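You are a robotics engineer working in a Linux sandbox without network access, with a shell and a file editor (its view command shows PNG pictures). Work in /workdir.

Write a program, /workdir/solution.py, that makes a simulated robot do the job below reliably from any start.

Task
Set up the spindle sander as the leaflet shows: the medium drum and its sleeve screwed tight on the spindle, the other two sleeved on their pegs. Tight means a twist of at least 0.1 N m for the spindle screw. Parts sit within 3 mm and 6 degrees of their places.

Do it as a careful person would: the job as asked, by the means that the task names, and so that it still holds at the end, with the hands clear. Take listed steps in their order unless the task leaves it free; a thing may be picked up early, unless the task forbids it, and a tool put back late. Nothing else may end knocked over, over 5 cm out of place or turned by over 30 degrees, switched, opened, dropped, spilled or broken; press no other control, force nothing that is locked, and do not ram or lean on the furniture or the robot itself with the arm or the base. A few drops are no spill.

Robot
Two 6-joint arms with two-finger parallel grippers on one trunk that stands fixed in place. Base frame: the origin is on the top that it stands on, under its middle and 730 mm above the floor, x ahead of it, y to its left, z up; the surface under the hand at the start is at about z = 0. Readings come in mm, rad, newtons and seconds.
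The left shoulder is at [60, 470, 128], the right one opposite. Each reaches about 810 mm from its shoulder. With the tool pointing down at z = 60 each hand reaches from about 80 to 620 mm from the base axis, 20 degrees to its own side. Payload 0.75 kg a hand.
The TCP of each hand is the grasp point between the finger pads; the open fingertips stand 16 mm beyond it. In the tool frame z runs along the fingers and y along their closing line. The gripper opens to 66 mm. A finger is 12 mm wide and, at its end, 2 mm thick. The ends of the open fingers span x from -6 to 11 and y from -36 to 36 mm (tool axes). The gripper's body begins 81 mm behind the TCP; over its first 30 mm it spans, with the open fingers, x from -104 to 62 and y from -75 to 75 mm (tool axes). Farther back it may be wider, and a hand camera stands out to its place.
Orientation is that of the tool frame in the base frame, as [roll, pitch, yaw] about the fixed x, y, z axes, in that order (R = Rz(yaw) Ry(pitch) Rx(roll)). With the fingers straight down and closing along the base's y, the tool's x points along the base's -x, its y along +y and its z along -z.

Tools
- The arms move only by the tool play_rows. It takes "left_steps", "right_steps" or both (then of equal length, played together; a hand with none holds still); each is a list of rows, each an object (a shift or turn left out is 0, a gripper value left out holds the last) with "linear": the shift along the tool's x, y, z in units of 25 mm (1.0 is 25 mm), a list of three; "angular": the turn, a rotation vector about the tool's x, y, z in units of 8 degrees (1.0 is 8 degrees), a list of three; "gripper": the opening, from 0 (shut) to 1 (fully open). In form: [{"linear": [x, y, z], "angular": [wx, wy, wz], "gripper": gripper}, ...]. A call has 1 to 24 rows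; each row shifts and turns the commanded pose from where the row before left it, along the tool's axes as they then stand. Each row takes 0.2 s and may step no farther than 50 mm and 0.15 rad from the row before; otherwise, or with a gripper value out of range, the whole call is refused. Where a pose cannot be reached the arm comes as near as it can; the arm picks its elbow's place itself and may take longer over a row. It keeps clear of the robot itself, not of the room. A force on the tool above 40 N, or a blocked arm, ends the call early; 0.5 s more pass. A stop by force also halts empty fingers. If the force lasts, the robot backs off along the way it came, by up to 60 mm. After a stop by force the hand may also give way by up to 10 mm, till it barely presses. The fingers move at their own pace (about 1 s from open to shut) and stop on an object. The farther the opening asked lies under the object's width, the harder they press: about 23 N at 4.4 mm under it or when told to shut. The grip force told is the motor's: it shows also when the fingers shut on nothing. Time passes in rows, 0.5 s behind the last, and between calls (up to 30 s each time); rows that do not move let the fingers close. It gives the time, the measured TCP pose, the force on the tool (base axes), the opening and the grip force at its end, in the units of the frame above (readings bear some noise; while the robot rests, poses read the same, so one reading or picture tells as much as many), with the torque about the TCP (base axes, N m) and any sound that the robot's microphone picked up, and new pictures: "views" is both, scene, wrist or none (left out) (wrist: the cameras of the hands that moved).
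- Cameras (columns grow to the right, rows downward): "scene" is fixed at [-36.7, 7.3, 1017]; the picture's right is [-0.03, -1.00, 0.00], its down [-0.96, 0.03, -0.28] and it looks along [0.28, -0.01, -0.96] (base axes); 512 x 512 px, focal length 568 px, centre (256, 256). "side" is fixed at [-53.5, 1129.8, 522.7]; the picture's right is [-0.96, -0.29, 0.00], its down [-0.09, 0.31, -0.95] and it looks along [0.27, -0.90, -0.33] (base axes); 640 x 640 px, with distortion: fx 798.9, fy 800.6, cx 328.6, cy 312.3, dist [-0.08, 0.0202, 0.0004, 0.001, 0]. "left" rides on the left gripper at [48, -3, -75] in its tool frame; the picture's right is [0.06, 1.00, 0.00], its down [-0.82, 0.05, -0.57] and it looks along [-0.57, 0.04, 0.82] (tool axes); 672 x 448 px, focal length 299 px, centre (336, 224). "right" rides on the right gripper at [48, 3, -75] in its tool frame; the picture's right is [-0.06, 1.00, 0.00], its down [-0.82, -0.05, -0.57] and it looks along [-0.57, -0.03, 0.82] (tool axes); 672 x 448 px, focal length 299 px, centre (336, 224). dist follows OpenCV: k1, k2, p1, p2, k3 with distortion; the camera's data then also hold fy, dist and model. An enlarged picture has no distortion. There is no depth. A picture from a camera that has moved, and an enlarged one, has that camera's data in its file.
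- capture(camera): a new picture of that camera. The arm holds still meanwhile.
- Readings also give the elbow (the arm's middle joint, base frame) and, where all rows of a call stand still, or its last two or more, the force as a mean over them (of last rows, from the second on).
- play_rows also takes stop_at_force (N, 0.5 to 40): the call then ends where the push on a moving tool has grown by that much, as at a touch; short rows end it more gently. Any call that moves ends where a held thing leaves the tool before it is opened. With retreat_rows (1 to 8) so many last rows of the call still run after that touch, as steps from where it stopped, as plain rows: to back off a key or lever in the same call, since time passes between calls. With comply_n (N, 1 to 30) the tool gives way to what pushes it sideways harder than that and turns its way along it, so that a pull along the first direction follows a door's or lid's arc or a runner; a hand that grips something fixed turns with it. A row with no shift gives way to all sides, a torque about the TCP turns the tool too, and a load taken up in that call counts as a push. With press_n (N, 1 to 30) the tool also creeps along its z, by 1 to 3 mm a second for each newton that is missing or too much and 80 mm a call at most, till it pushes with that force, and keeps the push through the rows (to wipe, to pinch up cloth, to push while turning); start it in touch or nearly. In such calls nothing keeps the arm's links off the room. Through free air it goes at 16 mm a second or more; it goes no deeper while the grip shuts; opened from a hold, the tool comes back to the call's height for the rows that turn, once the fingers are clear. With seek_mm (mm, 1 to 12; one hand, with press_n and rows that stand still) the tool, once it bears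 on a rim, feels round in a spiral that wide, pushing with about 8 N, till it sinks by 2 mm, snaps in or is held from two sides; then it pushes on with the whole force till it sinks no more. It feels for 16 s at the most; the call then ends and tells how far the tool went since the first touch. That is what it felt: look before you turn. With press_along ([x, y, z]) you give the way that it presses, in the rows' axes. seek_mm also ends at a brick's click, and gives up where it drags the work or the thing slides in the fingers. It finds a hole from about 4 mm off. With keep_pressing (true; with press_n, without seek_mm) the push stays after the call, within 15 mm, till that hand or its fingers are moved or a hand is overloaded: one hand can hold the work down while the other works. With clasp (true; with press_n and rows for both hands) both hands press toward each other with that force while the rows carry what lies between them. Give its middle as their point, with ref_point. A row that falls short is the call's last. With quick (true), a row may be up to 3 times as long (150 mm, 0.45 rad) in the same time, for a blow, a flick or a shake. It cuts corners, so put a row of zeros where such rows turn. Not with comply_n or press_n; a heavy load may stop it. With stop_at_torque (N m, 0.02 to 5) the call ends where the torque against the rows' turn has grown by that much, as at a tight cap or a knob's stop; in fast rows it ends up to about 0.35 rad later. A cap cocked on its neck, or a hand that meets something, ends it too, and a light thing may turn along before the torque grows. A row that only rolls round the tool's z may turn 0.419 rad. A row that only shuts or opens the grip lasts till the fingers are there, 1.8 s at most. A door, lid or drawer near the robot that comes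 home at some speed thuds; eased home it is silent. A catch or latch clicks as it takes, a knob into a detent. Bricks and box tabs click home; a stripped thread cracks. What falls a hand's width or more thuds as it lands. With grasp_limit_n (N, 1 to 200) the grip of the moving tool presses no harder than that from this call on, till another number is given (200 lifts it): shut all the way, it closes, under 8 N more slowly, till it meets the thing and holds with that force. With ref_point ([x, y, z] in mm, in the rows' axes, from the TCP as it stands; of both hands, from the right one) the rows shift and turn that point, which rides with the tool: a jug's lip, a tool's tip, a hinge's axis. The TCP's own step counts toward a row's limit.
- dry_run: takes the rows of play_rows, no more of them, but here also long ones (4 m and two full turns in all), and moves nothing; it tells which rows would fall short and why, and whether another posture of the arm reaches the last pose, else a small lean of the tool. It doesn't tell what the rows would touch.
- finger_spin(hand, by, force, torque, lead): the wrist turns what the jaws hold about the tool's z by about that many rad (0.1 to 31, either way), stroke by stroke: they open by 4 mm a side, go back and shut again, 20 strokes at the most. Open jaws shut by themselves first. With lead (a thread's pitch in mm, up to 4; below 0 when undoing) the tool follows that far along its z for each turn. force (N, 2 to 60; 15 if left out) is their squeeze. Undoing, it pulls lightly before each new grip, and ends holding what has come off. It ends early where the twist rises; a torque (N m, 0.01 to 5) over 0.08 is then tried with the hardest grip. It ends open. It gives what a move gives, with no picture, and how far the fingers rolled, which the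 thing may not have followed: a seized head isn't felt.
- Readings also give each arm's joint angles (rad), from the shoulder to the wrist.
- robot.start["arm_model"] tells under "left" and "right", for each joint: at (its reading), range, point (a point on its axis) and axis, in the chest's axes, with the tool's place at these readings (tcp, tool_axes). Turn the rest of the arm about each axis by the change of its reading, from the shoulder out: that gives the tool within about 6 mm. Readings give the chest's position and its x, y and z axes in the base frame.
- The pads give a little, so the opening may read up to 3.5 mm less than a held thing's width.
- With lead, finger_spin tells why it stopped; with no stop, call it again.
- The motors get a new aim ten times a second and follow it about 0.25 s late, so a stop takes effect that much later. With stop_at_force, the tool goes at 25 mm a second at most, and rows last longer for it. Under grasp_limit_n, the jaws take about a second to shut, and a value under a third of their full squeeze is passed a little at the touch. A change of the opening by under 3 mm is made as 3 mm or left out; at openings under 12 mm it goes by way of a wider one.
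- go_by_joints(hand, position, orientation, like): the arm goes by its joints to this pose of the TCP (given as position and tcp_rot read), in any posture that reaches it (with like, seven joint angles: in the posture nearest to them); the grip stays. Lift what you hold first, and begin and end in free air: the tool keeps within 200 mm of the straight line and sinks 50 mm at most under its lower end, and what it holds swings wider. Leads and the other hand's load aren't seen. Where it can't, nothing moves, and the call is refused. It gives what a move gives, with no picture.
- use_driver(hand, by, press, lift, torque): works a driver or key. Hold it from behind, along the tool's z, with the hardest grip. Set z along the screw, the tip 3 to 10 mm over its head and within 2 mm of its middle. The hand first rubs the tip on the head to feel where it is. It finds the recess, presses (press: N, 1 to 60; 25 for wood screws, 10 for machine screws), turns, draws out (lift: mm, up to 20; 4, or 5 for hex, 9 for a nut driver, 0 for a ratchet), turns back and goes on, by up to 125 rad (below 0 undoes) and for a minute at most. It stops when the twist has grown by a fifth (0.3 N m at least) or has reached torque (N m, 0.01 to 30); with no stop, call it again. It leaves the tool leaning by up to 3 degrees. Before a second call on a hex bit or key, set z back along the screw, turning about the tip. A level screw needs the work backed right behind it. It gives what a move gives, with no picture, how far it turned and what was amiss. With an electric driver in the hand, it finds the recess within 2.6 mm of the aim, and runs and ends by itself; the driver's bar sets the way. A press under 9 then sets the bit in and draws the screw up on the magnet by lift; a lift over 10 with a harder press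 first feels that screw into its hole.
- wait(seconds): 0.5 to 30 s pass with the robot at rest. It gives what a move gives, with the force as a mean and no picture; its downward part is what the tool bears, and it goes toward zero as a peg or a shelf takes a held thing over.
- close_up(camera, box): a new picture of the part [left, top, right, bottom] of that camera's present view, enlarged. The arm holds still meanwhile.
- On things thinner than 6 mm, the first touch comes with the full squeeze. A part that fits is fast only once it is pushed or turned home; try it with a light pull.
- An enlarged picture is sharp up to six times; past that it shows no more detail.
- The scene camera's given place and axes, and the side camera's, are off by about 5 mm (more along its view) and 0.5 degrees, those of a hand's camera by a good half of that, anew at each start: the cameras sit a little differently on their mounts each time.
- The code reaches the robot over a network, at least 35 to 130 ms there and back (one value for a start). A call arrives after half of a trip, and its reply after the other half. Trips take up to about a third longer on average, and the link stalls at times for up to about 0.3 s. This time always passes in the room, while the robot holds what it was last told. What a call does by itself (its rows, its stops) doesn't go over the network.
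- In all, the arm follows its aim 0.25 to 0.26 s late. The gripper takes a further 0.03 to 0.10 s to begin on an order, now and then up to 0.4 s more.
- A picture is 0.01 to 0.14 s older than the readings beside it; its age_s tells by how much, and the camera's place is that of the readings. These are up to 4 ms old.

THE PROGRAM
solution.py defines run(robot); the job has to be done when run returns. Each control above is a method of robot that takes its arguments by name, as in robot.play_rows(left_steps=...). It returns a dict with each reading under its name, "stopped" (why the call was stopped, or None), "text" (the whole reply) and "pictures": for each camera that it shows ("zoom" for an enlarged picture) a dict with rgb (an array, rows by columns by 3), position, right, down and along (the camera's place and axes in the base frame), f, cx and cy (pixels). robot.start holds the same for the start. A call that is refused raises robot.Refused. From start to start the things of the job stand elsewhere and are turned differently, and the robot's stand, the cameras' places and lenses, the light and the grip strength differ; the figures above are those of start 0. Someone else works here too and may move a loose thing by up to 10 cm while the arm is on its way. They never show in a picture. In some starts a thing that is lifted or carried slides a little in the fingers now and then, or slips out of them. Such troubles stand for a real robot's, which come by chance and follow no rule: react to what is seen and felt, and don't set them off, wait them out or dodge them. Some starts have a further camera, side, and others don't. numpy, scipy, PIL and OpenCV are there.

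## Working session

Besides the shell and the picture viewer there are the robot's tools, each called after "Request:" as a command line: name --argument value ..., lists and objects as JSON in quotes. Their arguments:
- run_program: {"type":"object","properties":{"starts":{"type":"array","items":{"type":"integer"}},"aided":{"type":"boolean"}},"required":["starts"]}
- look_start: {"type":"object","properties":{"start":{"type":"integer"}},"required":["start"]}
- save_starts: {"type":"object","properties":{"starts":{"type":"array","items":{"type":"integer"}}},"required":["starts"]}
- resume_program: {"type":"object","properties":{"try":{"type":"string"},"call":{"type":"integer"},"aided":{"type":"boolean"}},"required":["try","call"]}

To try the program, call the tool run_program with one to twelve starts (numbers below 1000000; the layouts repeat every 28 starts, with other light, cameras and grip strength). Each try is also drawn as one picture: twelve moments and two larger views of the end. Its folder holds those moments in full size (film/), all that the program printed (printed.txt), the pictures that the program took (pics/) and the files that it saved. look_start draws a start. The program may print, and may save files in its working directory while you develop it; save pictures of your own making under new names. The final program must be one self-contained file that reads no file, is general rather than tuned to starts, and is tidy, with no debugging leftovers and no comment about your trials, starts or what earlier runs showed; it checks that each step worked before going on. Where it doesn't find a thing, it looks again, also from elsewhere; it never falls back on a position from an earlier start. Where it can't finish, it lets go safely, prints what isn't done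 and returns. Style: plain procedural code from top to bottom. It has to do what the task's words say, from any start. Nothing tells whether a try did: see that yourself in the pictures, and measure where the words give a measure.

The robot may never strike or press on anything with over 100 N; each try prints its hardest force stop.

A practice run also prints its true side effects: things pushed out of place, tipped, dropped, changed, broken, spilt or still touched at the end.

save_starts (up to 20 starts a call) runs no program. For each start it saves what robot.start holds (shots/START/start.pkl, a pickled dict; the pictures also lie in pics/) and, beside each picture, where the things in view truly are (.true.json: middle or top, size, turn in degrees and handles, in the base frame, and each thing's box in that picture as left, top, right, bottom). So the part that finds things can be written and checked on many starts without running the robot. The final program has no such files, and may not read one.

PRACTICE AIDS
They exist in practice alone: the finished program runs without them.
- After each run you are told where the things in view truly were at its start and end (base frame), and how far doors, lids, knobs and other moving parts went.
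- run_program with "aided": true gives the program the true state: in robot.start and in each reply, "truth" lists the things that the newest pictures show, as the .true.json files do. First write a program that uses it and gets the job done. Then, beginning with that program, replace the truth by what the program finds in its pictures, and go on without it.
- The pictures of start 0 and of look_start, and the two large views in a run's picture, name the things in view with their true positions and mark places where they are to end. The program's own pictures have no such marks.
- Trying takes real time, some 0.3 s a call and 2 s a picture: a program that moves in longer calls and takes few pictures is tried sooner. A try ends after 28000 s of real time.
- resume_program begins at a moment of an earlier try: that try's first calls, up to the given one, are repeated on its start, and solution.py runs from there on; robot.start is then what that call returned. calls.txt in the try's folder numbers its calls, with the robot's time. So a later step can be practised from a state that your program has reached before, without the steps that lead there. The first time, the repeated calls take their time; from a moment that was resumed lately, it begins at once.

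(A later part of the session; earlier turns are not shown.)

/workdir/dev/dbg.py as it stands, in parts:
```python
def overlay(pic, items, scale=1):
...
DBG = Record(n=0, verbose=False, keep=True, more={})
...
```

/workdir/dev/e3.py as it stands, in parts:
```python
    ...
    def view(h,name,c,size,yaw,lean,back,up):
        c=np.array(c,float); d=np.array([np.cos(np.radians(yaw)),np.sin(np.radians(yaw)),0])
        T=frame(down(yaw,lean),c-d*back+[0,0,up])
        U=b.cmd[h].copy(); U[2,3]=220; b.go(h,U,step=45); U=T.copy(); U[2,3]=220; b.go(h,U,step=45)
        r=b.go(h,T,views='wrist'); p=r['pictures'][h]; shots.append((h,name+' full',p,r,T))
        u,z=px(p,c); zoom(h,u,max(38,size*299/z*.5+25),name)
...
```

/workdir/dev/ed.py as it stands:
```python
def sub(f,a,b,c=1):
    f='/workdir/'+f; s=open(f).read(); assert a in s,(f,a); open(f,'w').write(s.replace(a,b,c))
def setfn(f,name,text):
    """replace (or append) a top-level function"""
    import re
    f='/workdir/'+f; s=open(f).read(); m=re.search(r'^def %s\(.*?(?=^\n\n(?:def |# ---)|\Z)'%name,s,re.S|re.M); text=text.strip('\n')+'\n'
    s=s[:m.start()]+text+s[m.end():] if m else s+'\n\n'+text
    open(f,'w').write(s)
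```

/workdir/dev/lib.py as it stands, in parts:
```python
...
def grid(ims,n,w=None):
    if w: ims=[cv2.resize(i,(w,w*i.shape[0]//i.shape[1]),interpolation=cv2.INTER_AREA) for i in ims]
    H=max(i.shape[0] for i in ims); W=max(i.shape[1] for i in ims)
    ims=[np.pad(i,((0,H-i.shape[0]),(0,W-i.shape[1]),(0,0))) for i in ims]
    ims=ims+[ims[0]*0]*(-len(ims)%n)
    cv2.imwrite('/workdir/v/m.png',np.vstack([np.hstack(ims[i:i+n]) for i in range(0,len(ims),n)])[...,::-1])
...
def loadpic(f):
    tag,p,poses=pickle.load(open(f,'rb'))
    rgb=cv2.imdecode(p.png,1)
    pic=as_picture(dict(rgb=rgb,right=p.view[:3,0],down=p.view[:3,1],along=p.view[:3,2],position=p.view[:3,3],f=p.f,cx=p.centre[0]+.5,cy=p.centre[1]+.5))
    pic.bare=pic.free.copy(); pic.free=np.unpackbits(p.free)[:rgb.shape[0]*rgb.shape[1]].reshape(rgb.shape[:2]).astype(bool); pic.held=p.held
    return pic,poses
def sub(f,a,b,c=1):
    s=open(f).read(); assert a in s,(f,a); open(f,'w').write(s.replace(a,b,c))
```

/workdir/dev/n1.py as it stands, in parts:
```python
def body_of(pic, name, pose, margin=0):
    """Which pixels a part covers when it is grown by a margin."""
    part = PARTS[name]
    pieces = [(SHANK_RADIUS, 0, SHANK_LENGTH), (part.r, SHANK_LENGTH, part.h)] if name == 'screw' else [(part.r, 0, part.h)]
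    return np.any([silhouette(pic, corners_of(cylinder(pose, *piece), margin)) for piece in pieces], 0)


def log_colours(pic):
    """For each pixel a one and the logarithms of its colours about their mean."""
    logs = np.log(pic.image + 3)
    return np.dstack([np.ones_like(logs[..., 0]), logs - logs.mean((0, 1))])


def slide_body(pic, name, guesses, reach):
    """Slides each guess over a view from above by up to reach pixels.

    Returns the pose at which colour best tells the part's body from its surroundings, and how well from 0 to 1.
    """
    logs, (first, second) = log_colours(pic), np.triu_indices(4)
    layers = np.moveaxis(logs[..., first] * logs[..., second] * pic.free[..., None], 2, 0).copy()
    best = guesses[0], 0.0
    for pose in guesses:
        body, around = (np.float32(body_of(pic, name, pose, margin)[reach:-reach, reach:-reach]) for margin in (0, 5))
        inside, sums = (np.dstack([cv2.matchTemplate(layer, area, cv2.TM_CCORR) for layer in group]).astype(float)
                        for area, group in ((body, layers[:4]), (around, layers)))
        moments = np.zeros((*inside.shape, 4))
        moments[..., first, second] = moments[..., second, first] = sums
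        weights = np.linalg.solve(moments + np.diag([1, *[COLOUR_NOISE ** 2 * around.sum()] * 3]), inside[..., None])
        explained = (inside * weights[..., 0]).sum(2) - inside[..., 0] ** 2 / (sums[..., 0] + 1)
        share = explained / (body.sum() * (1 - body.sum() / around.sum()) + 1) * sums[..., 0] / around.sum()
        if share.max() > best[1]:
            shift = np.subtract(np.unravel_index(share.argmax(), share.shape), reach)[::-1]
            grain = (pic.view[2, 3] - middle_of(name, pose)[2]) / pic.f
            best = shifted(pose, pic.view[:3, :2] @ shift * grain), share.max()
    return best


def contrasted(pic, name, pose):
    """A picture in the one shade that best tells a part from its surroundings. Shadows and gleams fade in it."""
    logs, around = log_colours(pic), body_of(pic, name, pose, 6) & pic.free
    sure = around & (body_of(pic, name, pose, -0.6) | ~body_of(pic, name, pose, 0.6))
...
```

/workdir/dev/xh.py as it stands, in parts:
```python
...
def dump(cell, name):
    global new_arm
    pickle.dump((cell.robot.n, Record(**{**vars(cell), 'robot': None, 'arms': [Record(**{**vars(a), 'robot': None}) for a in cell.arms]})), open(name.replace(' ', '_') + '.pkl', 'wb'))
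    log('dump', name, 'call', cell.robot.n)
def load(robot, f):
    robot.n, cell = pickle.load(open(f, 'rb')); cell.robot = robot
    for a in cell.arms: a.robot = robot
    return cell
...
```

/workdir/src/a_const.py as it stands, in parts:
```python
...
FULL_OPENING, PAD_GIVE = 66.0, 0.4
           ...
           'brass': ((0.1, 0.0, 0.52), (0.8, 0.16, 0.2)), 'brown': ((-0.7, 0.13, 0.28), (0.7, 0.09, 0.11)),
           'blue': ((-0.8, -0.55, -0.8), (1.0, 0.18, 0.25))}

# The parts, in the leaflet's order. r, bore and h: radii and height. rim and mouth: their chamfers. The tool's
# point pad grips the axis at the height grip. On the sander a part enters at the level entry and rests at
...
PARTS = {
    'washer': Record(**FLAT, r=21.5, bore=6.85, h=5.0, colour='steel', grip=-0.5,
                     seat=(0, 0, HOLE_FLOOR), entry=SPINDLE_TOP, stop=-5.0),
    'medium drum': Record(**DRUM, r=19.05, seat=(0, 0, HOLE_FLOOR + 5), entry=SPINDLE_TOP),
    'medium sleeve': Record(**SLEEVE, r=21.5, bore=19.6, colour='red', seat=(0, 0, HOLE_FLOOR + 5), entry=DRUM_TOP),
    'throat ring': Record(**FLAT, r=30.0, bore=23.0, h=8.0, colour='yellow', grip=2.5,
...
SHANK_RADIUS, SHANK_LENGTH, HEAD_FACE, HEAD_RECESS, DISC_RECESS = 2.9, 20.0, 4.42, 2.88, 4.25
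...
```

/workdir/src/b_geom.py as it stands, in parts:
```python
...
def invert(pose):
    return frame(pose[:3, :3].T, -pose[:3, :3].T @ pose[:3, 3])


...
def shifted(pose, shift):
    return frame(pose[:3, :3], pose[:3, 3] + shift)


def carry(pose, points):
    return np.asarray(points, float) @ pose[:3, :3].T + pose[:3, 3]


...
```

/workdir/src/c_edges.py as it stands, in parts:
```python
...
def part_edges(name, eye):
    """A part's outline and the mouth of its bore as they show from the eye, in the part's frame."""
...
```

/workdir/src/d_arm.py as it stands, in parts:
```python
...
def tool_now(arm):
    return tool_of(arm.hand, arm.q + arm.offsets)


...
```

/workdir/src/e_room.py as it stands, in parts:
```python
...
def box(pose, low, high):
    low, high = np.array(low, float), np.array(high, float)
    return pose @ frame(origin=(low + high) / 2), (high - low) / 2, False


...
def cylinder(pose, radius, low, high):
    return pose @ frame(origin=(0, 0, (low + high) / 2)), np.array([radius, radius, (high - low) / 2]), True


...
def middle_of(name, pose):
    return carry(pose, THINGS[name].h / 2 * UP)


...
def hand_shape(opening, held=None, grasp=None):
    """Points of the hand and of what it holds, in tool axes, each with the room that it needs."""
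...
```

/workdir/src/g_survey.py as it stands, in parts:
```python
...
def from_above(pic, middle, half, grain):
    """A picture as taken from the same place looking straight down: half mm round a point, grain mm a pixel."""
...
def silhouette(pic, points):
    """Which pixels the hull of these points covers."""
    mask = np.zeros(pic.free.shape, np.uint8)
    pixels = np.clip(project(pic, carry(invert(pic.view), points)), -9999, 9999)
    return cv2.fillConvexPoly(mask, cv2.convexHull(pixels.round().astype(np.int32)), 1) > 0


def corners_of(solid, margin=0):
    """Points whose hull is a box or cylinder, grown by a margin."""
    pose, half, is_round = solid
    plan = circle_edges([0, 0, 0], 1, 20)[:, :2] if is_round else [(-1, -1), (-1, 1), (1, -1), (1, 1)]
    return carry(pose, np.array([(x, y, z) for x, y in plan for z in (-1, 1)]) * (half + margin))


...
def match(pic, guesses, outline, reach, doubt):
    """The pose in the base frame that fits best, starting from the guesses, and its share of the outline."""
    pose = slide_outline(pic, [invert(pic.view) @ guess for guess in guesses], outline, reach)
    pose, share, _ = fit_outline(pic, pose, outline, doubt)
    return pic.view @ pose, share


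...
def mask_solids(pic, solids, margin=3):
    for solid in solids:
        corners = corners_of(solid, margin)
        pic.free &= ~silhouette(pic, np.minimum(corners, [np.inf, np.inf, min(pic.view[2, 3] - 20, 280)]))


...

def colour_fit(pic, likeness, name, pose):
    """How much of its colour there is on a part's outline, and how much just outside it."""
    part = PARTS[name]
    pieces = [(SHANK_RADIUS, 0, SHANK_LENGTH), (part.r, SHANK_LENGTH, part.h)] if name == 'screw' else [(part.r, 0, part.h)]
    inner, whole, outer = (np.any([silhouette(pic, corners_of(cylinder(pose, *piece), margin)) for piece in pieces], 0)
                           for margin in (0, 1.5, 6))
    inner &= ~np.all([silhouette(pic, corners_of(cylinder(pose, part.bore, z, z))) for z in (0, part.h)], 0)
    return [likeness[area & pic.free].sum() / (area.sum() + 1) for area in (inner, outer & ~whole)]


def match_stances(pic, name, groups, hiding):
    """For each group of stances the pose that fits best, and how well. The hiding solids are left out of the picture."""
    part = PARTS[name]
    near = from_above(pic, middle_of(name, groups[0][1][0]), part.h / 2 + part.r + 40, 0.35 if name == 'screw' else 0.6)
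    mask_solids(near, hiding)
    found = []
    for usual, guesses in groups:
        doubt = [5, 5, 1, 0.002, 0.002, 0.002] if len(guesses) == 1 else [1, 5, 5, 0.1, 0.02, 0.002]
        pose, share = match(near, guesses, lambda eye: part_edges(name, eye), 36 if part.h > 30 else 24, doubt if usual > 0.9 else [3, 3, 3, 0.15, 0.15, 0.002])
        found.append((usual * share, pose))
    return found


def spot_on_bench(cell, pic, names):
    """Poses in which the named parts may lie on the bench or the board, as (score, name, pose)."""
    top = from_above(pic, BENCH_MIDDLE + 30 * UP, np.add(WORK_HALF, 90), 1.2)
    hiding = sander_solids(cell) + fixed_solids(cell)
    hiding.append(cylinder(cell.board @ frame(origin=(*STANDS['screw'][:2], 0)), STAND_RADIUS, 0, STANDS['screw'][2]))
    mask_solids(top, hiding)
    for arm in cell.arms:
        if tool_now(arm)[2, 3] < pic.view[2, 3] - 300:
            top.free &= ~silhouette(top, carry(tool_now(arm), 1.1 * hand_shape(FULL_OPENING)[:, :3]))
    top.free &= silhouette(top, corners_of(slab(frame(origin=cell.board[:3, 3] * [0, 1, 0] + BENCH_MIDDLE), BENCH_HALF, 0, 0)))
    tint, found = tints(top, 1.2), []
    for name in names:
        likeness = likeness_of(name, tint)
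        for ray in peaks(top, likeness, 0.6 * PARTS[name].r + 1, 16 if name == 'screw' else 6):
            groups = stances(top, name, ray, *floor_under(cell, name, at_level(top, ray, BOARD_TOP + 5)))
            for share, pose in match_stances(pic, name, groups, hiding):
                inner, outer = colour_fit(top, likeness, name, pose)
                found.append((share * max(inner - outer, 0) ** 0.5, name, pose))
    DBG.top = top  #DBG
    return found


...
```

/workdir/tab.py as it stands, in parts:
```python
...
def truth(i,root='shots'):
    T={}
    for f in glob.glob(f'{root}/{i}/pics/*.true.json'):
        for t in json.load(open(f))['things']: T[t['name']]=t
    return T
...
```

```bash
cd /workdir && cat src/j_driver.py src/k_job.py
```

```text
# ---------------------------------------------------------------- tightening the screw

def fit_driver(pic, guess, lowest, reach):
    """The driver's pose in the camera's frame, searched within reach pixels, or None."""
    guess = guess @ frame(origin=DRIVER.grip * UP)
    scales = 1 + np.linspace(-1, 1, 5) * reach / 400
    tilts = np.linspace(-1, 1, 3) * 0.07 if reach < 40 else np.linspace(-1, 1, 5) * 0.16
    for patched in (True, False):
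        outline = handle_outline(lowest, patched)
        starts = [slide_outline(pic, variants(guess @ nudge([0, 0, z, 0, tilt, 0]), np.zeros(3), scales), outline,
                                reach, False) for z in (-10, 0, 10) for tilt in tilts]
        pose, share, _ = max((fit_outline(pic, start, outline, [3, 3, 3, 0.03, 0.04, 0.04], (8, 6, 4, 3, 2), False)
                              for start in [guess, *starts]), key=lambda found: found[1])
        log('  driver', show('driver', pic, [(pose, outline, False)]), patched, round(share, 2), (invert(guess) @ pose)[:3, 3], turn_vector((invert(guess) @ pose)[:3, :3]) / DEG)  #DBG
        if share > 0.7:
            return pose @ frame(origin=-DRIVER.grip * UP)
    return None


def measure_driver(arm, lowest=0):
    """Measures how the driver sits in the fingers. Returns whether it was seen there."""
    pic = snap(arm)
    for reach in (10, 60):
        pose = fit_driver(pic, invert(arm.mount) @ arm.grasp, lowest, reach)
        if pose is not None:
            arm.grasp = arm.mount @ pose
            return holding(arm, 'driver')
    return False


def look_past_driver(arm, place, radius):
    pic = snap(arm, carry(invert(tool_now(arm) @ arm.mount), place), radius)
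    pic.held = 'driver', invert(arm.mount) @ arm.grasp
    return pic


def find_head(arm, expected, reach):
    """The pose of the screw head's top, searched within reach mm by way of the disc under it, or None."""
    screw, disc = PARTS['screw'], PARTS['clamp disc']

    def disc_outline(eye):
        edges = part_edges('clamp disc', eye)
        return edges[np.hypot(edges[:, 0], edges[:, 1]) > disc.r - 2]

    def head_outline(eye):
        return screw_edges(eye + screw.h * UP, False) - np.r_[screw.h * UP, 0, 0, 0]

    pic = look_past_driver(arm, carry(expected, -8 * UP), disc.r + 4 + reach)
    guess = invert(pic.view) @ expected @ frame(origin=-(disc.h + 7) * UP)
    starts = [slide_outline(pic, [pose], disc_outline, int((reach + 2) * pic.f / guess[2, 3]))
              for pose in variants(guess, np.zeros(3), (0.97, 0.985, 1, 1.015, 1.03))]
    below, share, _ = max((fit_outline(pic, start, disc_outline, [3, 3, 4, 0.003, 0.003, 0.001]) for start in starts),
                          key=lambda found: found[1])
    head, head_share, _ = max((fit_outline(pic, below @ frame(origin=(disc.h + height) * UP), head_outline,
                                           [0.3, 0.3, 2, 0.002, 0.002, 0.001], (4, 3, 2)) for height in (4, 6, 8, 10)),
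                              key=lambda found: found[1])
    log('  head', show('head', pic, [(head, head_outline, True), (below, disc_outline, True), (pic.held[1], driver_edges, False)]), round(share, 2), round(head_share, 2), (invert(below) @ head)[:3, 3], (invert(expected) @ pic.view @ head)[:3, 3])  #DBG
    return pic.view @ head if share > 0.4 and head_share > 0.5 else None


def find_socket(arm, expected, reach):
    """The pose of the mouth of the driver's hole in its block, searched within reach mm, or None."""
    def outline(eye):
        return np.vstack([rectangle_edges([0, 0, 0], BLOCK_HALF[::-1], 4), circle_edges([0, 0, 0], SOCKET_RADIUS, 60)])

    pic = look_past_driver(arm, expected[:3, 3], 50 + reach)
    guess = invert(pic.view) @ expected
    turns = [(0, 0, a * DEG) for a in (-6, -3, 0, 3, 6)]
    guess = slide_outline(pic, variants(guess, np.zeros(3), (1,), turns), outline, int((reach + 2) * pic.f / guess[2, 3]))
    pose, share, _ = fit_outline(pic, guess, outline, [3, 3, 3, 0.003, 0.003, 0.04])
    log('  socket', show('socket', pic, [(pose, outline, True), (pic.held[1], driver_edges, False)]), round(share, 2), (invert(expected) @ pic.view @ pose)[:3, 3])  #DBG
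    return pic.view @ pose if share > 0.45 else None


def aim_driver(cell, arm, find, target, leeway):
    """Brings the driver's tip just over a target. Returns the target's pose as last seen, or None."""
    solids, shape, axis = solids_of(cell, arm), hand_shape(2 * DRIVER.r), target[:3, 2]
    headings = HEADINGS if find is find_head else [0]
    tools = [target @ frame(about_z(heading)) @ invert(arm.grasp) for heading in headings]
    tool = min(tools, key=lambda tool: pose_cost(solids, arm.hand, tool, (-15, 15, 45), shape))
    if not travel(cell, arm, shifted(tool, 45 * axis)):
        return None
    for height, gain, reach in [(28, 0.9, 16), (14, 0.8, 5)] + [(5, 0.6, 2)] * 10:
        come_down(arm, tool_for(arm, shifted(target, height * axis)), gain)
        target = find(arm, target, reach) if measure_driver(arm) else None
        if target is None:
            return None
        over = invert(target) @ tool_now(arm) @ arm.grasp
        log(' tip', over[:3, 3], over[:2, 2] / DEG, arm.force)  #DBG
        if height < 10 and np.hypot(*over[:2, 3]) < leeway:
            return target
        leeway += 0.05
    return None


def in_block(cell):
    return cell.driver is not None and cell.driver[2, 2] > 0.9


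def driver_grasp(cell, arm):
    """The cost of the best grasp of the driver and the tool's pose in its frame. It is held in balance if it lies."""
    solids, shape = solids_of(Record(**{**vars(cell), 'driver': None})), hand_shape(DRIVER_OPENING)
    choices = [(0, grasp_pose('driver', DRIVER_LEAN))] if in_block(cell) else [
        (abs(lower - 15) / 10 + abs(lean) / 10, shifted(grasp_pose('driver', DRIVER_LEAN + lean * DEG), -lower * UP))
        for lower in (-10, 0, 15, 30) for lean in (-14, 0, 14)]
    return min(((cost + pose_cost(solids, arm.hand, cell.driver @ grasp, (0, 30, 70), shape), grasp)
                for cost, grasp in choices), key=lambda choice: choice[0])


def take_driver(cell, arm, grasp):
    """Takes the driver by its sides, so that the camera sees its tip, and lifts it."""
    lowest, backed = SOCKET_DEPTH * in_block(cell), shifted(grasp, [14, 0, 0])
    if not bring_hand(cell, arm, shifted(cell.driver @ backed, min(105, headroom(arm.hand, cell.driver @ backed) + 5) * UP)):
        return
    for height, reach in ((85, 100), (60, 20)) if in_block(cell) else ((65, 100), (35, 20)):
        come_down(arm, shifted(cell.driver @ backed, height * UP), 0.9)
        pic = snap(arm)
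        pose = fit_driver(pic, invert(pic.view) @ cell.driver, lowest, reach)
        if pose is None:
            return
        cell.driver = driver = pic.view @ pose
        if in_block(cell):
            cell.stand = cell.driver = frame(swing(driver[:3, 2], UP) @ driver[:3, :3], driver[:3, 3])
    if not in_block(cell):
        set_opening(arm, DRIVER_OPENING)
    if go_straight(arm, shifted(driver @ grasp, 8 * UP), 8):
        go_straight(arm, shifted(driver @ grasp, 0.7 * miss_of(arm, tool_aimed(arm), DRIVER.pad)), 4)
        log('  at driver', miss_of(arm, driver @ grasp, DRIVER.pad) @ driver[:3, :3], arm.force)  #DBG
        set_opening(arm, 0, grasp_limit_n=DRIVER.squeeze)
        arm.grasp = invert(tool_now(arm)) @ driver
        if measure_driver(arm, lowest):
            arm.held, cell.driver = 'driver', None
            rise(arm, SOCKET_DEPTH + 36, step=8)
            measure_driver(arm)
            return
    leave_driver(cell, arm)


def fetch_driver(cell, arm):
    """Gets the driver into the hand from its block or from where it has fallen. Returns whether the hand holds it."""
    for attempt in range(5):
        if arm.held and holding(arm, 'driver'):
            return True
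        if arm.held or attempt > 1:
            arm.held = None
            rise(arm, 60)
            survey(cell, 'driver')
        cost, grasp = driver_grasp(cell, arm)
        log('===== driver', attempt, round(cost, 1), cell.driver[:3, 2:].T.ravel(), DBG.t)  #DBG
        if cost < np.inf or in_block(cell):
            take_driver(cell, arm, grasp)
        elif not clear_round(cell, carry(cell.driver, DRIVER.grip * UP)):
            break
    return arm.held is not None and holding(arm, 'driver')


def leave_driver(cell, arm):
    set_opening(arm, FULL_OPENING)
    arm.held = None
    go_straight(arm, shifted(tool_aimed(arm), 12 * cell.driver[:3, 0] + 90 * UP), 10)


def drive_screw(cell, arm):
    """Presses the driver on the screw, which makes it run. Returns whether its clutch let go on the seated screw."""
    seated = seat_pose(cell.sander, 'screw') @ frame(origin=PARTS['screw'].h * UP)
    head = aim_driver(cell, arm, find_head, seated @ frame(origin=4 * UP), 0.7)
    if head is None:
        return False
    axis, clicked = head[:3, 2], False
    sink(arm, tool_for(arm, shifted(head, -2 * axis)), arm.grasp[:3, 3], axis)
    for spell in range(6):
        take_readings(arm, arm.robot.play_rows(**{arm.hand + '_steps': [{}] * 20}, press_n=DRIVER_PRESS + spell // 3 * 2,
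                                               press_along=(-arm.grasp[:3, 2]).tolist()))
        tip = carry(invert(head) @ tool_now(arm), arm.grasp[:3, 3])
        log(' press', tip, arm.force, DBG.reply[arm.hand + '_torque'], arm.heard, DBG.t)  #DBG
        clicked = 'click' in arm.heard
        if clicked or arm.stopped or tip[2] < -22 or np.hypot(*tip[:2]) > 25:
            break
    for step in range(12):
        if carry(invert(head) @ tool_now(arm), arm.grasp[:3, 3])[2] < 22:
            go_straight(arm, shifted(tool_aimed(arm), 15 * axis), 8)
    settle(arm, arm.q)
    log(' settled', (arm.q - arm.aim) / DEG, DBG.t)  #DBG
    return clicked


def return_driver(cell, arm):
    """Sets the driver back into its block. Returns whether it stands there."""
    mouth = aim_driver(cell, arm, find_socket, cell.stand @ frame(origin=SOCKET_DEPTH * UP), 1.0)
    if mouth is None:
        return False
    cell.stand, tip = mouth @ frame(origin=-SOCKET_DEPTH * UP), arm.grasp[:3, 3]
    if sink(arm, tool_for(arm, shifted(mouth, -12 * UP)), tip) < 6:
        go_straight(arm, tool_for(arm, shifted(cell.stand, 6 * UP)), 5, stop_at_force=20)
        sink(arm, tool_for(arm, cell.stand), tip)
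    log(' returned', carry(invert(cell.stand) @ tool_now(arm), tip), arm.force)  #DBG
    if measure_driver(arm, SOCKET_DEPTH) and carry(invert(cell.stand) @ tool_now(arm), arm.grasp[:3, 3])[2] < 15:
        cell.driver = cell.stand
        leave_driver(cell, arm)
        return True
    rise(arm, SOCKET_DEPTH + 20)
    return False


def tighten(cell):
    """Tightens the screw with the driver and puts that back. Returns whether the screw is tight."""
    arm, tight = cell.arms[HANDS.index('right')], False
    for attempt in range(5):
        if tight or not fetch_driver(cell, arm):
            break
        tight = drive_screw(cell, arm)
    for attempt in range(5):
        if in_block(cell) or not fetch_driver(cell, arm) or return_driver(cell, arm):
            break
    if arm.held:
        put_down(cell, arm)
    if not in_block(cell):
        print('Not done: the screwdriver is not back in its block.')
    return tight


# ---------------------------------------------------------------- the job

def new_cell(robot):
    """What is known of the bench. Till it is mapped, things are taken to stand in its middle."""
    board = frame(origin=BENCH_MIDDLE + BOARD_TOP * UP)
    return Record(robot=robot, arms=[new_arm(robot, hand) for hand in HANDS], mapped=False,
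                  camera=as_picture(robot.start['pictures']['scene']), scene_shift=np.zeros(3),
                  board=board, stand=stand_on(board), driver=None, leaflet=None, sander=shifted(board, -SANDER_FOOT * UP),
                  parts={}, fitted=[], shunned=[], misses={name: [] for name in PARTS})


def check_seat(cell, arm, name):
    """Looks whether a part rests on its seat and notes where it is. Returns whether it does."""
    pose, height = find_on_post(cell, arm, name)
    if -SEATED < height < SEATED + (SCREW_LOOSE if name == 'screw' else 2 * (PARTS[name].h > 30)):
        cell.fitted.append(name)
    elif pose is not None:
        cell.parts[name] = pose
    return name in cell.fitted


def search(cell, name):
    """Looks for a part with the scene camera, then with the hands' cameras. Returns whether it was found."""
    if survey(cell, name) and name in cell.parts:
        return True
    seat = carry(cell.sander, [*PARTS[name].seat[:2], 0])
    around = carry(cell.sander, [(0, 125, SANDER_FOOT), (0, -125, SANDER_FOOT), (-130, 0, SANDER_FOOT), (150, 0, SANDER_FOOT)])
    places = [carry(cell.board, (x, y, 0)) for x, y in ((130, 330), (-120, 460), (-230, 220), (150, 0), (-230, -220), (-120, -460), (170, -330))]
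    for place in [seat, *sorted(around, key=lambda place: -place[0]), *places]:
        arm, view = viewpoint(cell, place)
        if view is None or not bring_hand(cell, arm, view):
            continue
        if place is seat:
            check_seat(cell, arm, name)
        if name not in cell.fitted and name not in cell.parts:
            pic = snap(arm)
            cell.parts.update(spot_parts(cell, pic, [name], 0.22, name))
            log('  search', show('search', pic, []), place.round(), np.sort([c[0] for c in DBG.choices])[::-1][:3])  #DBG
        if name in cell.fitted or name in cell.parts:
            return True
    return False


def move(cell, name, away_from=None):
    """Takes a part one move on: to its seat or to a better place. Returns False if there is no way to take it."""
    plan = approach(cell, name, away_from)
    if plan is None:
        cell.misses[name].append(middle_of(name, cell.parts.pop(name)))
        return True
    if plan.cost == np.inf:
        return False
    arm = plan.arm
    if not pick(cell, arm, name, plan.pose, plan.tool):
        return True
    for attempt in range(3 if plan.rest is None else 0):
        measure_grasp(arm)
        cost, seat = best_seat(cell, solids_of(cell), arm, name, arm.grasp)
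        if cost == np.inf:
            break
        if fit_on(cell, arm, name, seat):
            check_seat(cell, arm, name)
            return True
        if not holding(arm, name):
            break
        shun(cell, arm, seat @ invert(arm.grasp))
        rise(arm, max(PARTS[name].entry + 35 - held_on(arm, cell.sander, name)[2, 3], 20), cell.sander[:3, 2])
        if attempt == 1:
            survey(cell)
    put_down(cell, arm, plan.rest)
    return True


def clear_round(cell, place, but=None):
    """Moves away one of the parts that stand close to a place. Returns False if none can be."""
    gaps = {name: np.linalg.norm(middle_of(name, pose) - place) for name, pose in cell.parts.items() if name != but}
    return any(move(cell, name, place) for name in sorted(gaps, key=gaps.get)[:2] if gaps[name] < 130)


def install(cell, name):
    """Gets a part from wherever it is onto its seat. Returns whether it rests there."""
    for attempt in range(10):
        log('=====', name, attempt, DBG.t)  #DBG
        if name not in cell.parts and not (search(cell, name) or search(cell, name)):
            return False
        if not (name in cell.fitted or move(cell, name) or clear_round(cell, middle_of(name, cell.parts[name]), name)):
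            return False
        if name in cell.fitted:
            return True
    return False


def run(robot):
    cell = new_cell(robot)
    steps = [*list(PARTS)[:6], 'tighten', *list(PARTS)[6:]]
    cell, steps = dev_start(cell, steps)  #DBG
    try:
        ready = cell.mapped or any(survey(cell) and calibrate(cell) for attempt in range(3))
        dump(cell, 'ready')  #DBG
        while ready and steps and (tighten(cell) if steps[0] == 'tighten' else install(cell, steps[0])):
            dump(cell, steps[0])  #DBG
            steps.pop(0)
    except robot.Refused as refusal:
        print('A move was refused:', refusal)
    for arm in cell.arms:
        if arm.held:
            put_down(cell, arm)
        park(cell, arm)
    print('Not done: ' + ', '.join(steps) if steps else 'The sander is set up.')
```

```bash
cd /workdir && cat dev/s7.py; echo ------; cat dev/s8.py; echo ------; cat dev/s2.py; cat lgs lgq; ls runs | tail -30; df -h /workdir | tail -1
```

```text
exec(open('/workdir/dev/lib.py').read())
from tab import truth
def log(*a): pass
cells=pickle.load(open('dev/cells.pkl','rb')); ims=[]; res=[]
for f,cell in cells.items():
    pic,_=loadpic(f); i=int(f.split('start')[1].split('/')[0]); T=truth(i%28)['spindle screw']['centre']
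    ch=sorted(spot_on_bench(cell,pic,['screw']),key=lambda c:-c[0])
    good=[c for c in ch if np.linalg.norm(middle_of('screw',c[2])-T)<25]; bad=[c for c in ch if np.linalg.norm(middle_of('screw',c[2])-T)>=25]
    g=good[0][0] if good else 0; res.append((g,bad[0][0],i,cell.leaflet is not None))
    near=from_above(pic,middle_of('screw',good[0][2]) if good else np.array(T,float),28,0.35); im=overlay(near,[]); cv2.putText(im,'%d %.2f/%.2f'%(i,g,bad[0][0]),(2,14),0,.45,(0,255,0)); ims.append(im)
o=np.argsort([r[0]-r[1] for r in res]); grid([ims[k] for k in o][:40],10); print([(res[k][2],round(res[k][0],2),round(res[k][1],2),res[k][3]) for k in o][:14])
------
exec(open('/workdir/dev/lib.py').read()); exec(open('/workdir/dev/n1.py').read())
from tab import truth
def log(*a): pass
cells=pickle.load(open('dev/cells.pkl','rb')); ims=[]; res=[]; allc=[]
for f,cell in cells.items():
    pic,_=loadpic(f); i=int(f.split('start')[1].split('/')[0]); T=truth(i%28)['spindle screw']['centre']
    ch=sorted(spot_screw(cell,pic),key=lambda c:-c[0]*np.sqrt(max(c[1]-c[2],0)))
    good=[c for c in ch if np.linalg.norm(middle_of('screw',c[4])-T)<25]; bad=[c for c in ch if np.linalg.norm(middle_of('screw',c[4])-T)>=25]
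    allc.append((i,[c[:4] for c in good],[c[:4] for c in bad])); pair=[]
    for c in (good[0] if good else bad[1],bad[0]):
        near=from_above(pic,middle_of('screw',c[4]),24,0.35); im=overlay(near,[(invert(near.view)@c[4],screw_edges,True)]); cv2.putText(im,'%d %.2f %.1f %.1f %d'%(i,*c[:4]),(2,14),0,.4,(0,255,0)); pair.append(im)
    ims.append(np.hstack(pair)); res.append((good[0][0] if good else 0)-bad[0][0])
pickle.dump(allc,open('dev/allc.pkl','wb'))
o=np.argsort(res); grid([ims[k] for k in o][:30],6)
------
exec(open('/workdir/dev/lib.py').read())
from tab import truth
import time
out=[]
def log(*a): out.append(' '.join(map(str,a)))
ims=[]
for f in sorted(sum([glob.glob(a) for a in sys.argv[1:]],[])):
    t0=time.time(); out.clear()
    pic,_=loadpic(f); i=int(f.split('start')[1].split('/')[0]); T=truth(i%28)
    cell=Record(fitted=[],parts={},arms=[]); cell.misses={n:[] for n in PARTS}; cell.sander=spot_sander(cell,pic)
    s=T['spindle sander']; R=about_z(s['yaw']*DEG); e=carry(cell.sander,[47.5,0,0])-s['centre']
    cell.board,cell.leaflet=spot_board(cell,pic); b=T.get('spindle sander board'); cell.stand=cell.driver=stand_on(cell.board)
    t1=time.time(); found=spot_parts(cell,pic,list(PARTS))
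    print(i,i%28,out[0][:60],e.round(),'tilt',(cell.sander[:2,2]/DEG).round(1),s['tilt'],*out[1:],(cell.board[:3,3]-b['centre']).round() if b else '',round(t1-t0),round(time.time()-t1))
    o=[]
    for n in PARTS:
        ch=sorted([(c[0],np.linalg.norm((middle_of(n,c[2])-T[TN[n]]['centre'])),np.arccos(abs(c[2][2,2]))/DEG) for c in DBG.choices if c[1]==n])[::-1]
        good=[c for c in ch if c[1]<28 and abs(c[2]-min(T[TN[n]]['tilt'],180-T[TN[n]]['tilt']))<20]; bad=[c for c in ch if c not in good]
        ok=n in found and np.linalg.norm(middle_of(n,found[n])-T[TN[n]]['centre'])<28
        o.append('%s%.2f/%.2f(%d)'%('' if ok else '!!'+n,good[0][0] if good else 0,bad[0][0] if bad else 0,good[0][1] if good else 99))
    print('   ',*o)
    top=DBG.top; top.free[:]=True; B=invert(top.view)
    items=[(B@cell.board,board_edges,True),(B@cell.sander,sander_edges,True)]+([(B@cell.leaflet,leaflet_edges,True)] if cell.leaflet is not None else [])+[(B@p,lambda e,n=n:part_edges(n,e),True) for n,p in found.items()]
    ims.append(overlay(top,items))
grid(ims[:6],2)
#!/bin/bash
# lgs run from to : log section
awk -v a="$2" -v b="$3" '$0 ~ "^===== "a {p=1} p && b != "" && $0 ~ "^(=====|dump) "b {exit} p' runs/$1/log.txt | grep -v "^travel\|   sink" | cut -c1-${4:-150}
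#!/bin/bash
./lgs "$1" "$2" "$3" 125 | grep -v "  sander\|pick miss\|^sander\|shifts\|^survey\|^ hover\|  changed"
036_start92
036_start93
036_start94
037_start92
038_start92
039_start92
040_start113
040_start116
040_start118
040_start120
040_start122
040_start123
040_start124
040_start125
040_start126
040_start127
041_start128
041_start129
041_start130
041_start131
041_start132
041_start133
041_start134
041_start135
041_start136
041_start137
041_start138
041_start139
042_start132
043_start132
/dev/vda        252G   13G   69G  16% /
```

```bash
cd /workdir && cp -r src src_041 && cat > /tmp/e1.py <<'EOF'
exec(open('/workdir/dev/ed.py').read())
sub('src/a_const.py',"""           'blue': ((-0.8, -0.55, -0.8), (1.0, 0.18, 0.25))}
""","""           'blue': ((-0.8, -0.55, -0.8), (1.0, 0.18, 0.25))}
COLOUR_NOISE = 0.02
""")
setfn('src/g_survey.py','colour_fit','''
def body_of(pic, name, pose, margin=0):
    """Which pixels a part covers when it is grown by a margin."""
    part = PARTS[name]
    screw = [(SHANK_RADIUS, 0, SHANK_LENGTH), (part.r, SHANK_LENGTH, part.h)]
    return np.any([silhouette(pic, corners_of(cylinder(pose, *piece), margin))
                   for piece in (screw if name == 'screw' else [(part.r, 0, part.h)])], 0)


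def colour_fit(pic, likeness, name, pose):
    """How much of its colour there is on a part's outline, and how much just outside it."""
    part = PARTS[name]
    inner, whole, outer = (body_of(pic, name, pose, margin) for margin in (0, 1.5, 6))
    inner &= ~np.all([silhouette(pic, corners_of(cylinder(pose, part.bore, z, z))) for z in (0, part.h)], 0)
    return [likeness[area & pic.free].sum() / (area.sum() + 1) for area in (inner, outer & ~whole)]


def slide_body(pic, name, guesses, reach):
    """Slides each guess over a view from above by up to reach pixels.

    Returns the pose at which colour best tells the part's body from its surroundings, and how well from 0 to 1.
    """
    logs, (first, second) = np.log(pic.image + 3), np.triu_indices(4)
    logs = np.dstack([np.ones_like(logs[..., 0]), logs - logs.mean((0, 1))])
    layers = np.moveaxis(logs[..., first] * logs[..., second] * pic.free[..., None], 2, 0).copy()
    best = guesses[0], 0.0
    for pose in guesses:
        body, around = (np.float32(body_of(pic, name, pose, margin)[reach:-reach, reach:-reach]) for margin in (0, 5))
        inside, sums = (np.dstack([cv2.matchTemplate(layer, area, cv2.TM_CCORR) for layer in group]).astype(float)
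                        for area, group in ((body, layers[:4]), (around, layers)))
        moments = np.zeros((*inside.shape, 4))
        moments[..., first, second] = moments[..., second, first] = sums
        weights = np.linalg.solve(moments + np.diag([1, *[COLOUR_NOISE ** 2 * around.sum()] * 3]), inside[..., None])
        explained = (inside * weights[..., 0]).sum(2) - inside[..., 0] ** 2 / (sums[..., 0] + 1)
        share = explained / (body.sum() * (1 - body.sum() / around.sum()) + 1) * sums[..., 0] / around.sum()
        if share.max() > best[1]:
            shift = np.subtract(np.unravel_index(share.argmax(), share.shape), reach)[::-1]
            grain = (pic.view[2, 3] - middle_of(name, pose)[2]) / pic.f
            best = shifted(pose, pic.view[:3, :2] @ shift * grain), share.max()
    return best
''')
setfn('src/g_survey.py','match_stances','''
def match_stances(pic, name, groups, hiding):
    """For each group of stances the pose that fits best, and how well. The hiding solids are left out of the picture.

    The screw is too small to be told by its outline alone.
    """
    part, middle, found = PARTS[name], middle_of(name, groups[0][1][0]), []
    near = from_above(pic, middle, *((30, 0.8) if name == 'screw' else (part.h / 2 + part.r + 40, 0.6)))
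    mask_solids(near, hiding)
    for usual, guesses in groups:
        if name == 'screw':
            pose, share = slide_body(near, name, guesses, 12)
        else:
            doubt = [5, 5, 1, 0.002, 0.002, 0.002] if len(guesses) == 1 else [1, 5, 5, 0.1, 0.02, 0.002]
            pose, share = match(near, guesses, lambda eye: part_edges(name, eye), 36 if part.h > 30 else 24,
                                doubt if usual > 0.9 else [3, 3, 3, 0.15, 0.15, 0.002])
        found.append((usual * share, pose))
    return found
''')
sub('src/g_survey.py',"16 if name == 'screw' else 6","26 if name == 'screw' else 6")
sub('src/g_survey.py',"""                found.append((share * max(inner - outer, 0) ** 0.5, name, pose))
""","""                found.append((share * max(inner - outer, 0) ** 0.5, name, pose))
                DBG.more[id(pose)] = share, inner, outer  #DBG
""")
EOF
python3 /tmp/e1.py; cat > dev/s9.py <<'EOF'
exec(open('/workdir/dev/lib.py').read())
from tab import truth
import time
def log(*a): pass
cells=pickle.load(open('dev/cells.pkl','rb')); res=[]; t0=time.time()
for f,cell in cells.items():
    pic,_=loadpic(f); i=int(f.split('start')[1].split('/')[0]); T=truth(i%28)['spindle screw']['centre']
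    ch=spot_on_bench(cell,pic,['screw'])
    res.append((i,[(np.linalg.norm(middle_of('screw',c[2])-T)<25,abs(c[2][2,2])>.9,*DBG.more[id(c[2])]) for c in ch]))
print((time.time()-t0)/len(cells)); pickle.dump(res,open('dev/allc.pkl','wb'))
for nm,fn in dict(now=lambda s,a,b:s*max(a-b,0)**.5,s=lambda s,a,b:s,s2=lambda s,a,b:s*s*max(a-b,0)**.5,s2a=lambda s,a,b:s*s*a**.5,s2q=lambda s,a,b:s*s*max(a-b,0)**.25).items():
    G=np.array([max([fn(*c[2:]) for c in cs if c[0]]+[0]) for i,cs in res]); B=np.array([max(fn(*c[2:]) for c in cs if not c[0]) for i,cs in res])
    print(nm,np.percentile(G,[0,5,25,50,100]),np.percentile(B,[0,50,75,95,100]),np.sort(G/B)[:6])
EOF
python3 dev/s9.py
```

```text
3.7257193446159365
now [0.36 0.37 0.42 0.45 0.53] [0.05 0.17 0.22 0.31 0.38] [1.18 1.41 1.48 1.49 1.51 1.64]
s [0.61 0.62 0.65 0.68 0.75] [0.39 0.45 0.5  0.63 0.65] [0.99 1.   1.03 1.11 1.2  1.22]
s2 [0.22 0.23 0.27 0.3  0.38] [0.01 0.06 0.08 0.16 0.25] [1.21 1.49 1.5  1.88 2.2  2.49]
s2a [0.23 0.23 0.28 0.3  0.38] [0.06 0.08 0.12 0.22 0.29] [1.03 1.07 1.12 1.69 1.74 1.77]
s2q [0.3  0.3  0.34 0.37 0.46] [0.01 0.1  0.12 0.25 0.32] [1.13 1.21 1.22 1.83 1.93 2.2 ]
```

```bash
cd /workdir && cat > dev/s10.py <<'EOF'
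exec(open('/workdir/dev/lib.py').read())
from tab import truth
def log(*a): pass
cells=pickle.load(open('dev/cells.pkl','rb')); res=pickle.load(open('dev/allc.pkl','rb'))
B=[max(c[2]*max(c[3]-c[4],0)**.5 for c in cs if not c[0]) for i,cs in res]; fs=list(cells); ims=[]
for k in np.argsort(B)[::-1][:10]:
    f=fs[k]; cell=cells[f]; pic,_=loadpic(f); i=res[k][0]; T=truth(i%28)['spindle screw']['centre']
    ch=[c for c in sorted(spot_on_bench(cell,pic,['screw']),key=lambda c:-c[0]) if np.linalg.norm(middle_of('screw',c[2])-T)>25]; c=ch[0]
    near=from_above(pic,middle_of('screw',c[2]),45,0.35); im=overlay(near,[(invert(near.view)@c[2],screw_edges,True)]); cv2.putText(im,'%d %.2f %.2f %.2f'%(i,*DBG.more[id(c[2])]),(2,14),0,.5,(0,255,0)); ims.append(im)
grid(ims,5)
EOF
python3 dev/s10.py
```

```text
(no output)
```

View /workdir/v/m.png

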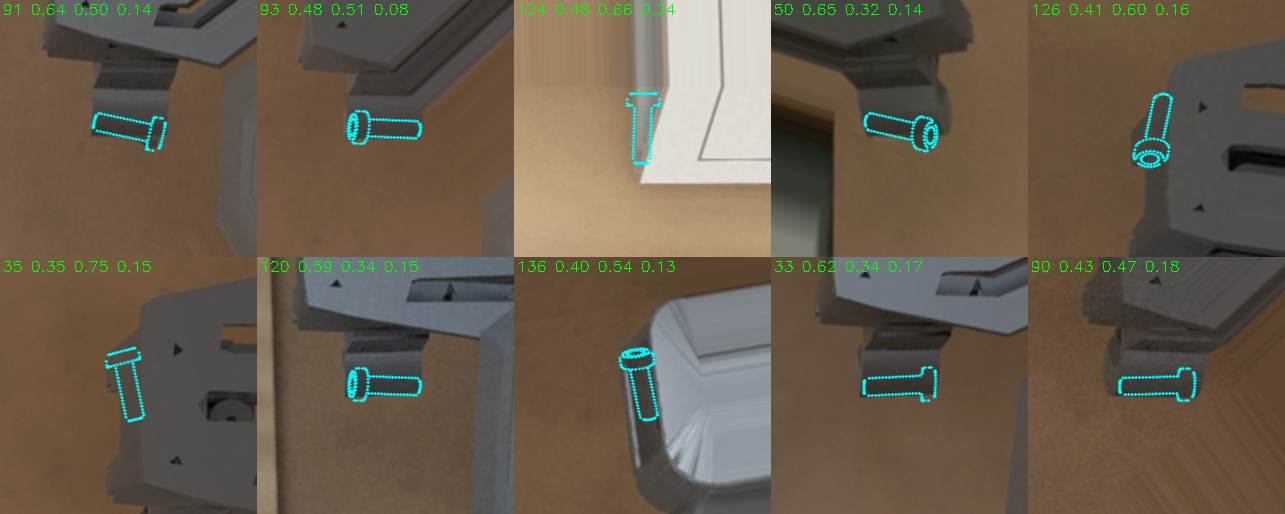

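```bash
cd /workdir && cat > dev/s11.py <<'EOF'
exec(open('/workdir/dev/lib.py').read())
def log(*a): pass
cells=pickle.load(open('dev/cells.pkl','rb')); ims=[]
for f,cell in cells.items():
    i=int(f.split('start')[1].split('/')[0])
    if i not in (91,126,136,50): continue
    pic,_=loadpic(f); print(i,[tool_now(a)[:3,3] for a in cell.arms],f)
    im=pic.rgb.copy()
    for arm in cell.arms:
        for col,pts in (((255,0,0),carry(tool_now(arm), 1.1 * hand_shape(FULL_OPENING)[:, :3])),((0,255,0),corners_of(box(tool_now(arm),(-125,-90,-230),(80,90,0))))):
            m=silhouette(pic,pts).astype(np.uint8); cv2.drawContours(im,cv2.findContours(m,0,1)[0],-1,col,4)
    ims.append(im)
grid(ims,2,700)
EOF
python3 dev/s11.py
```

```text
50 [] runs/017_start50/bench.pkl
91 [] runs/036_start91/bench4.pkl
126 [] runs/040_start126/bench12.pkl
136 [] runs/041_start136/bench13.pkl
```

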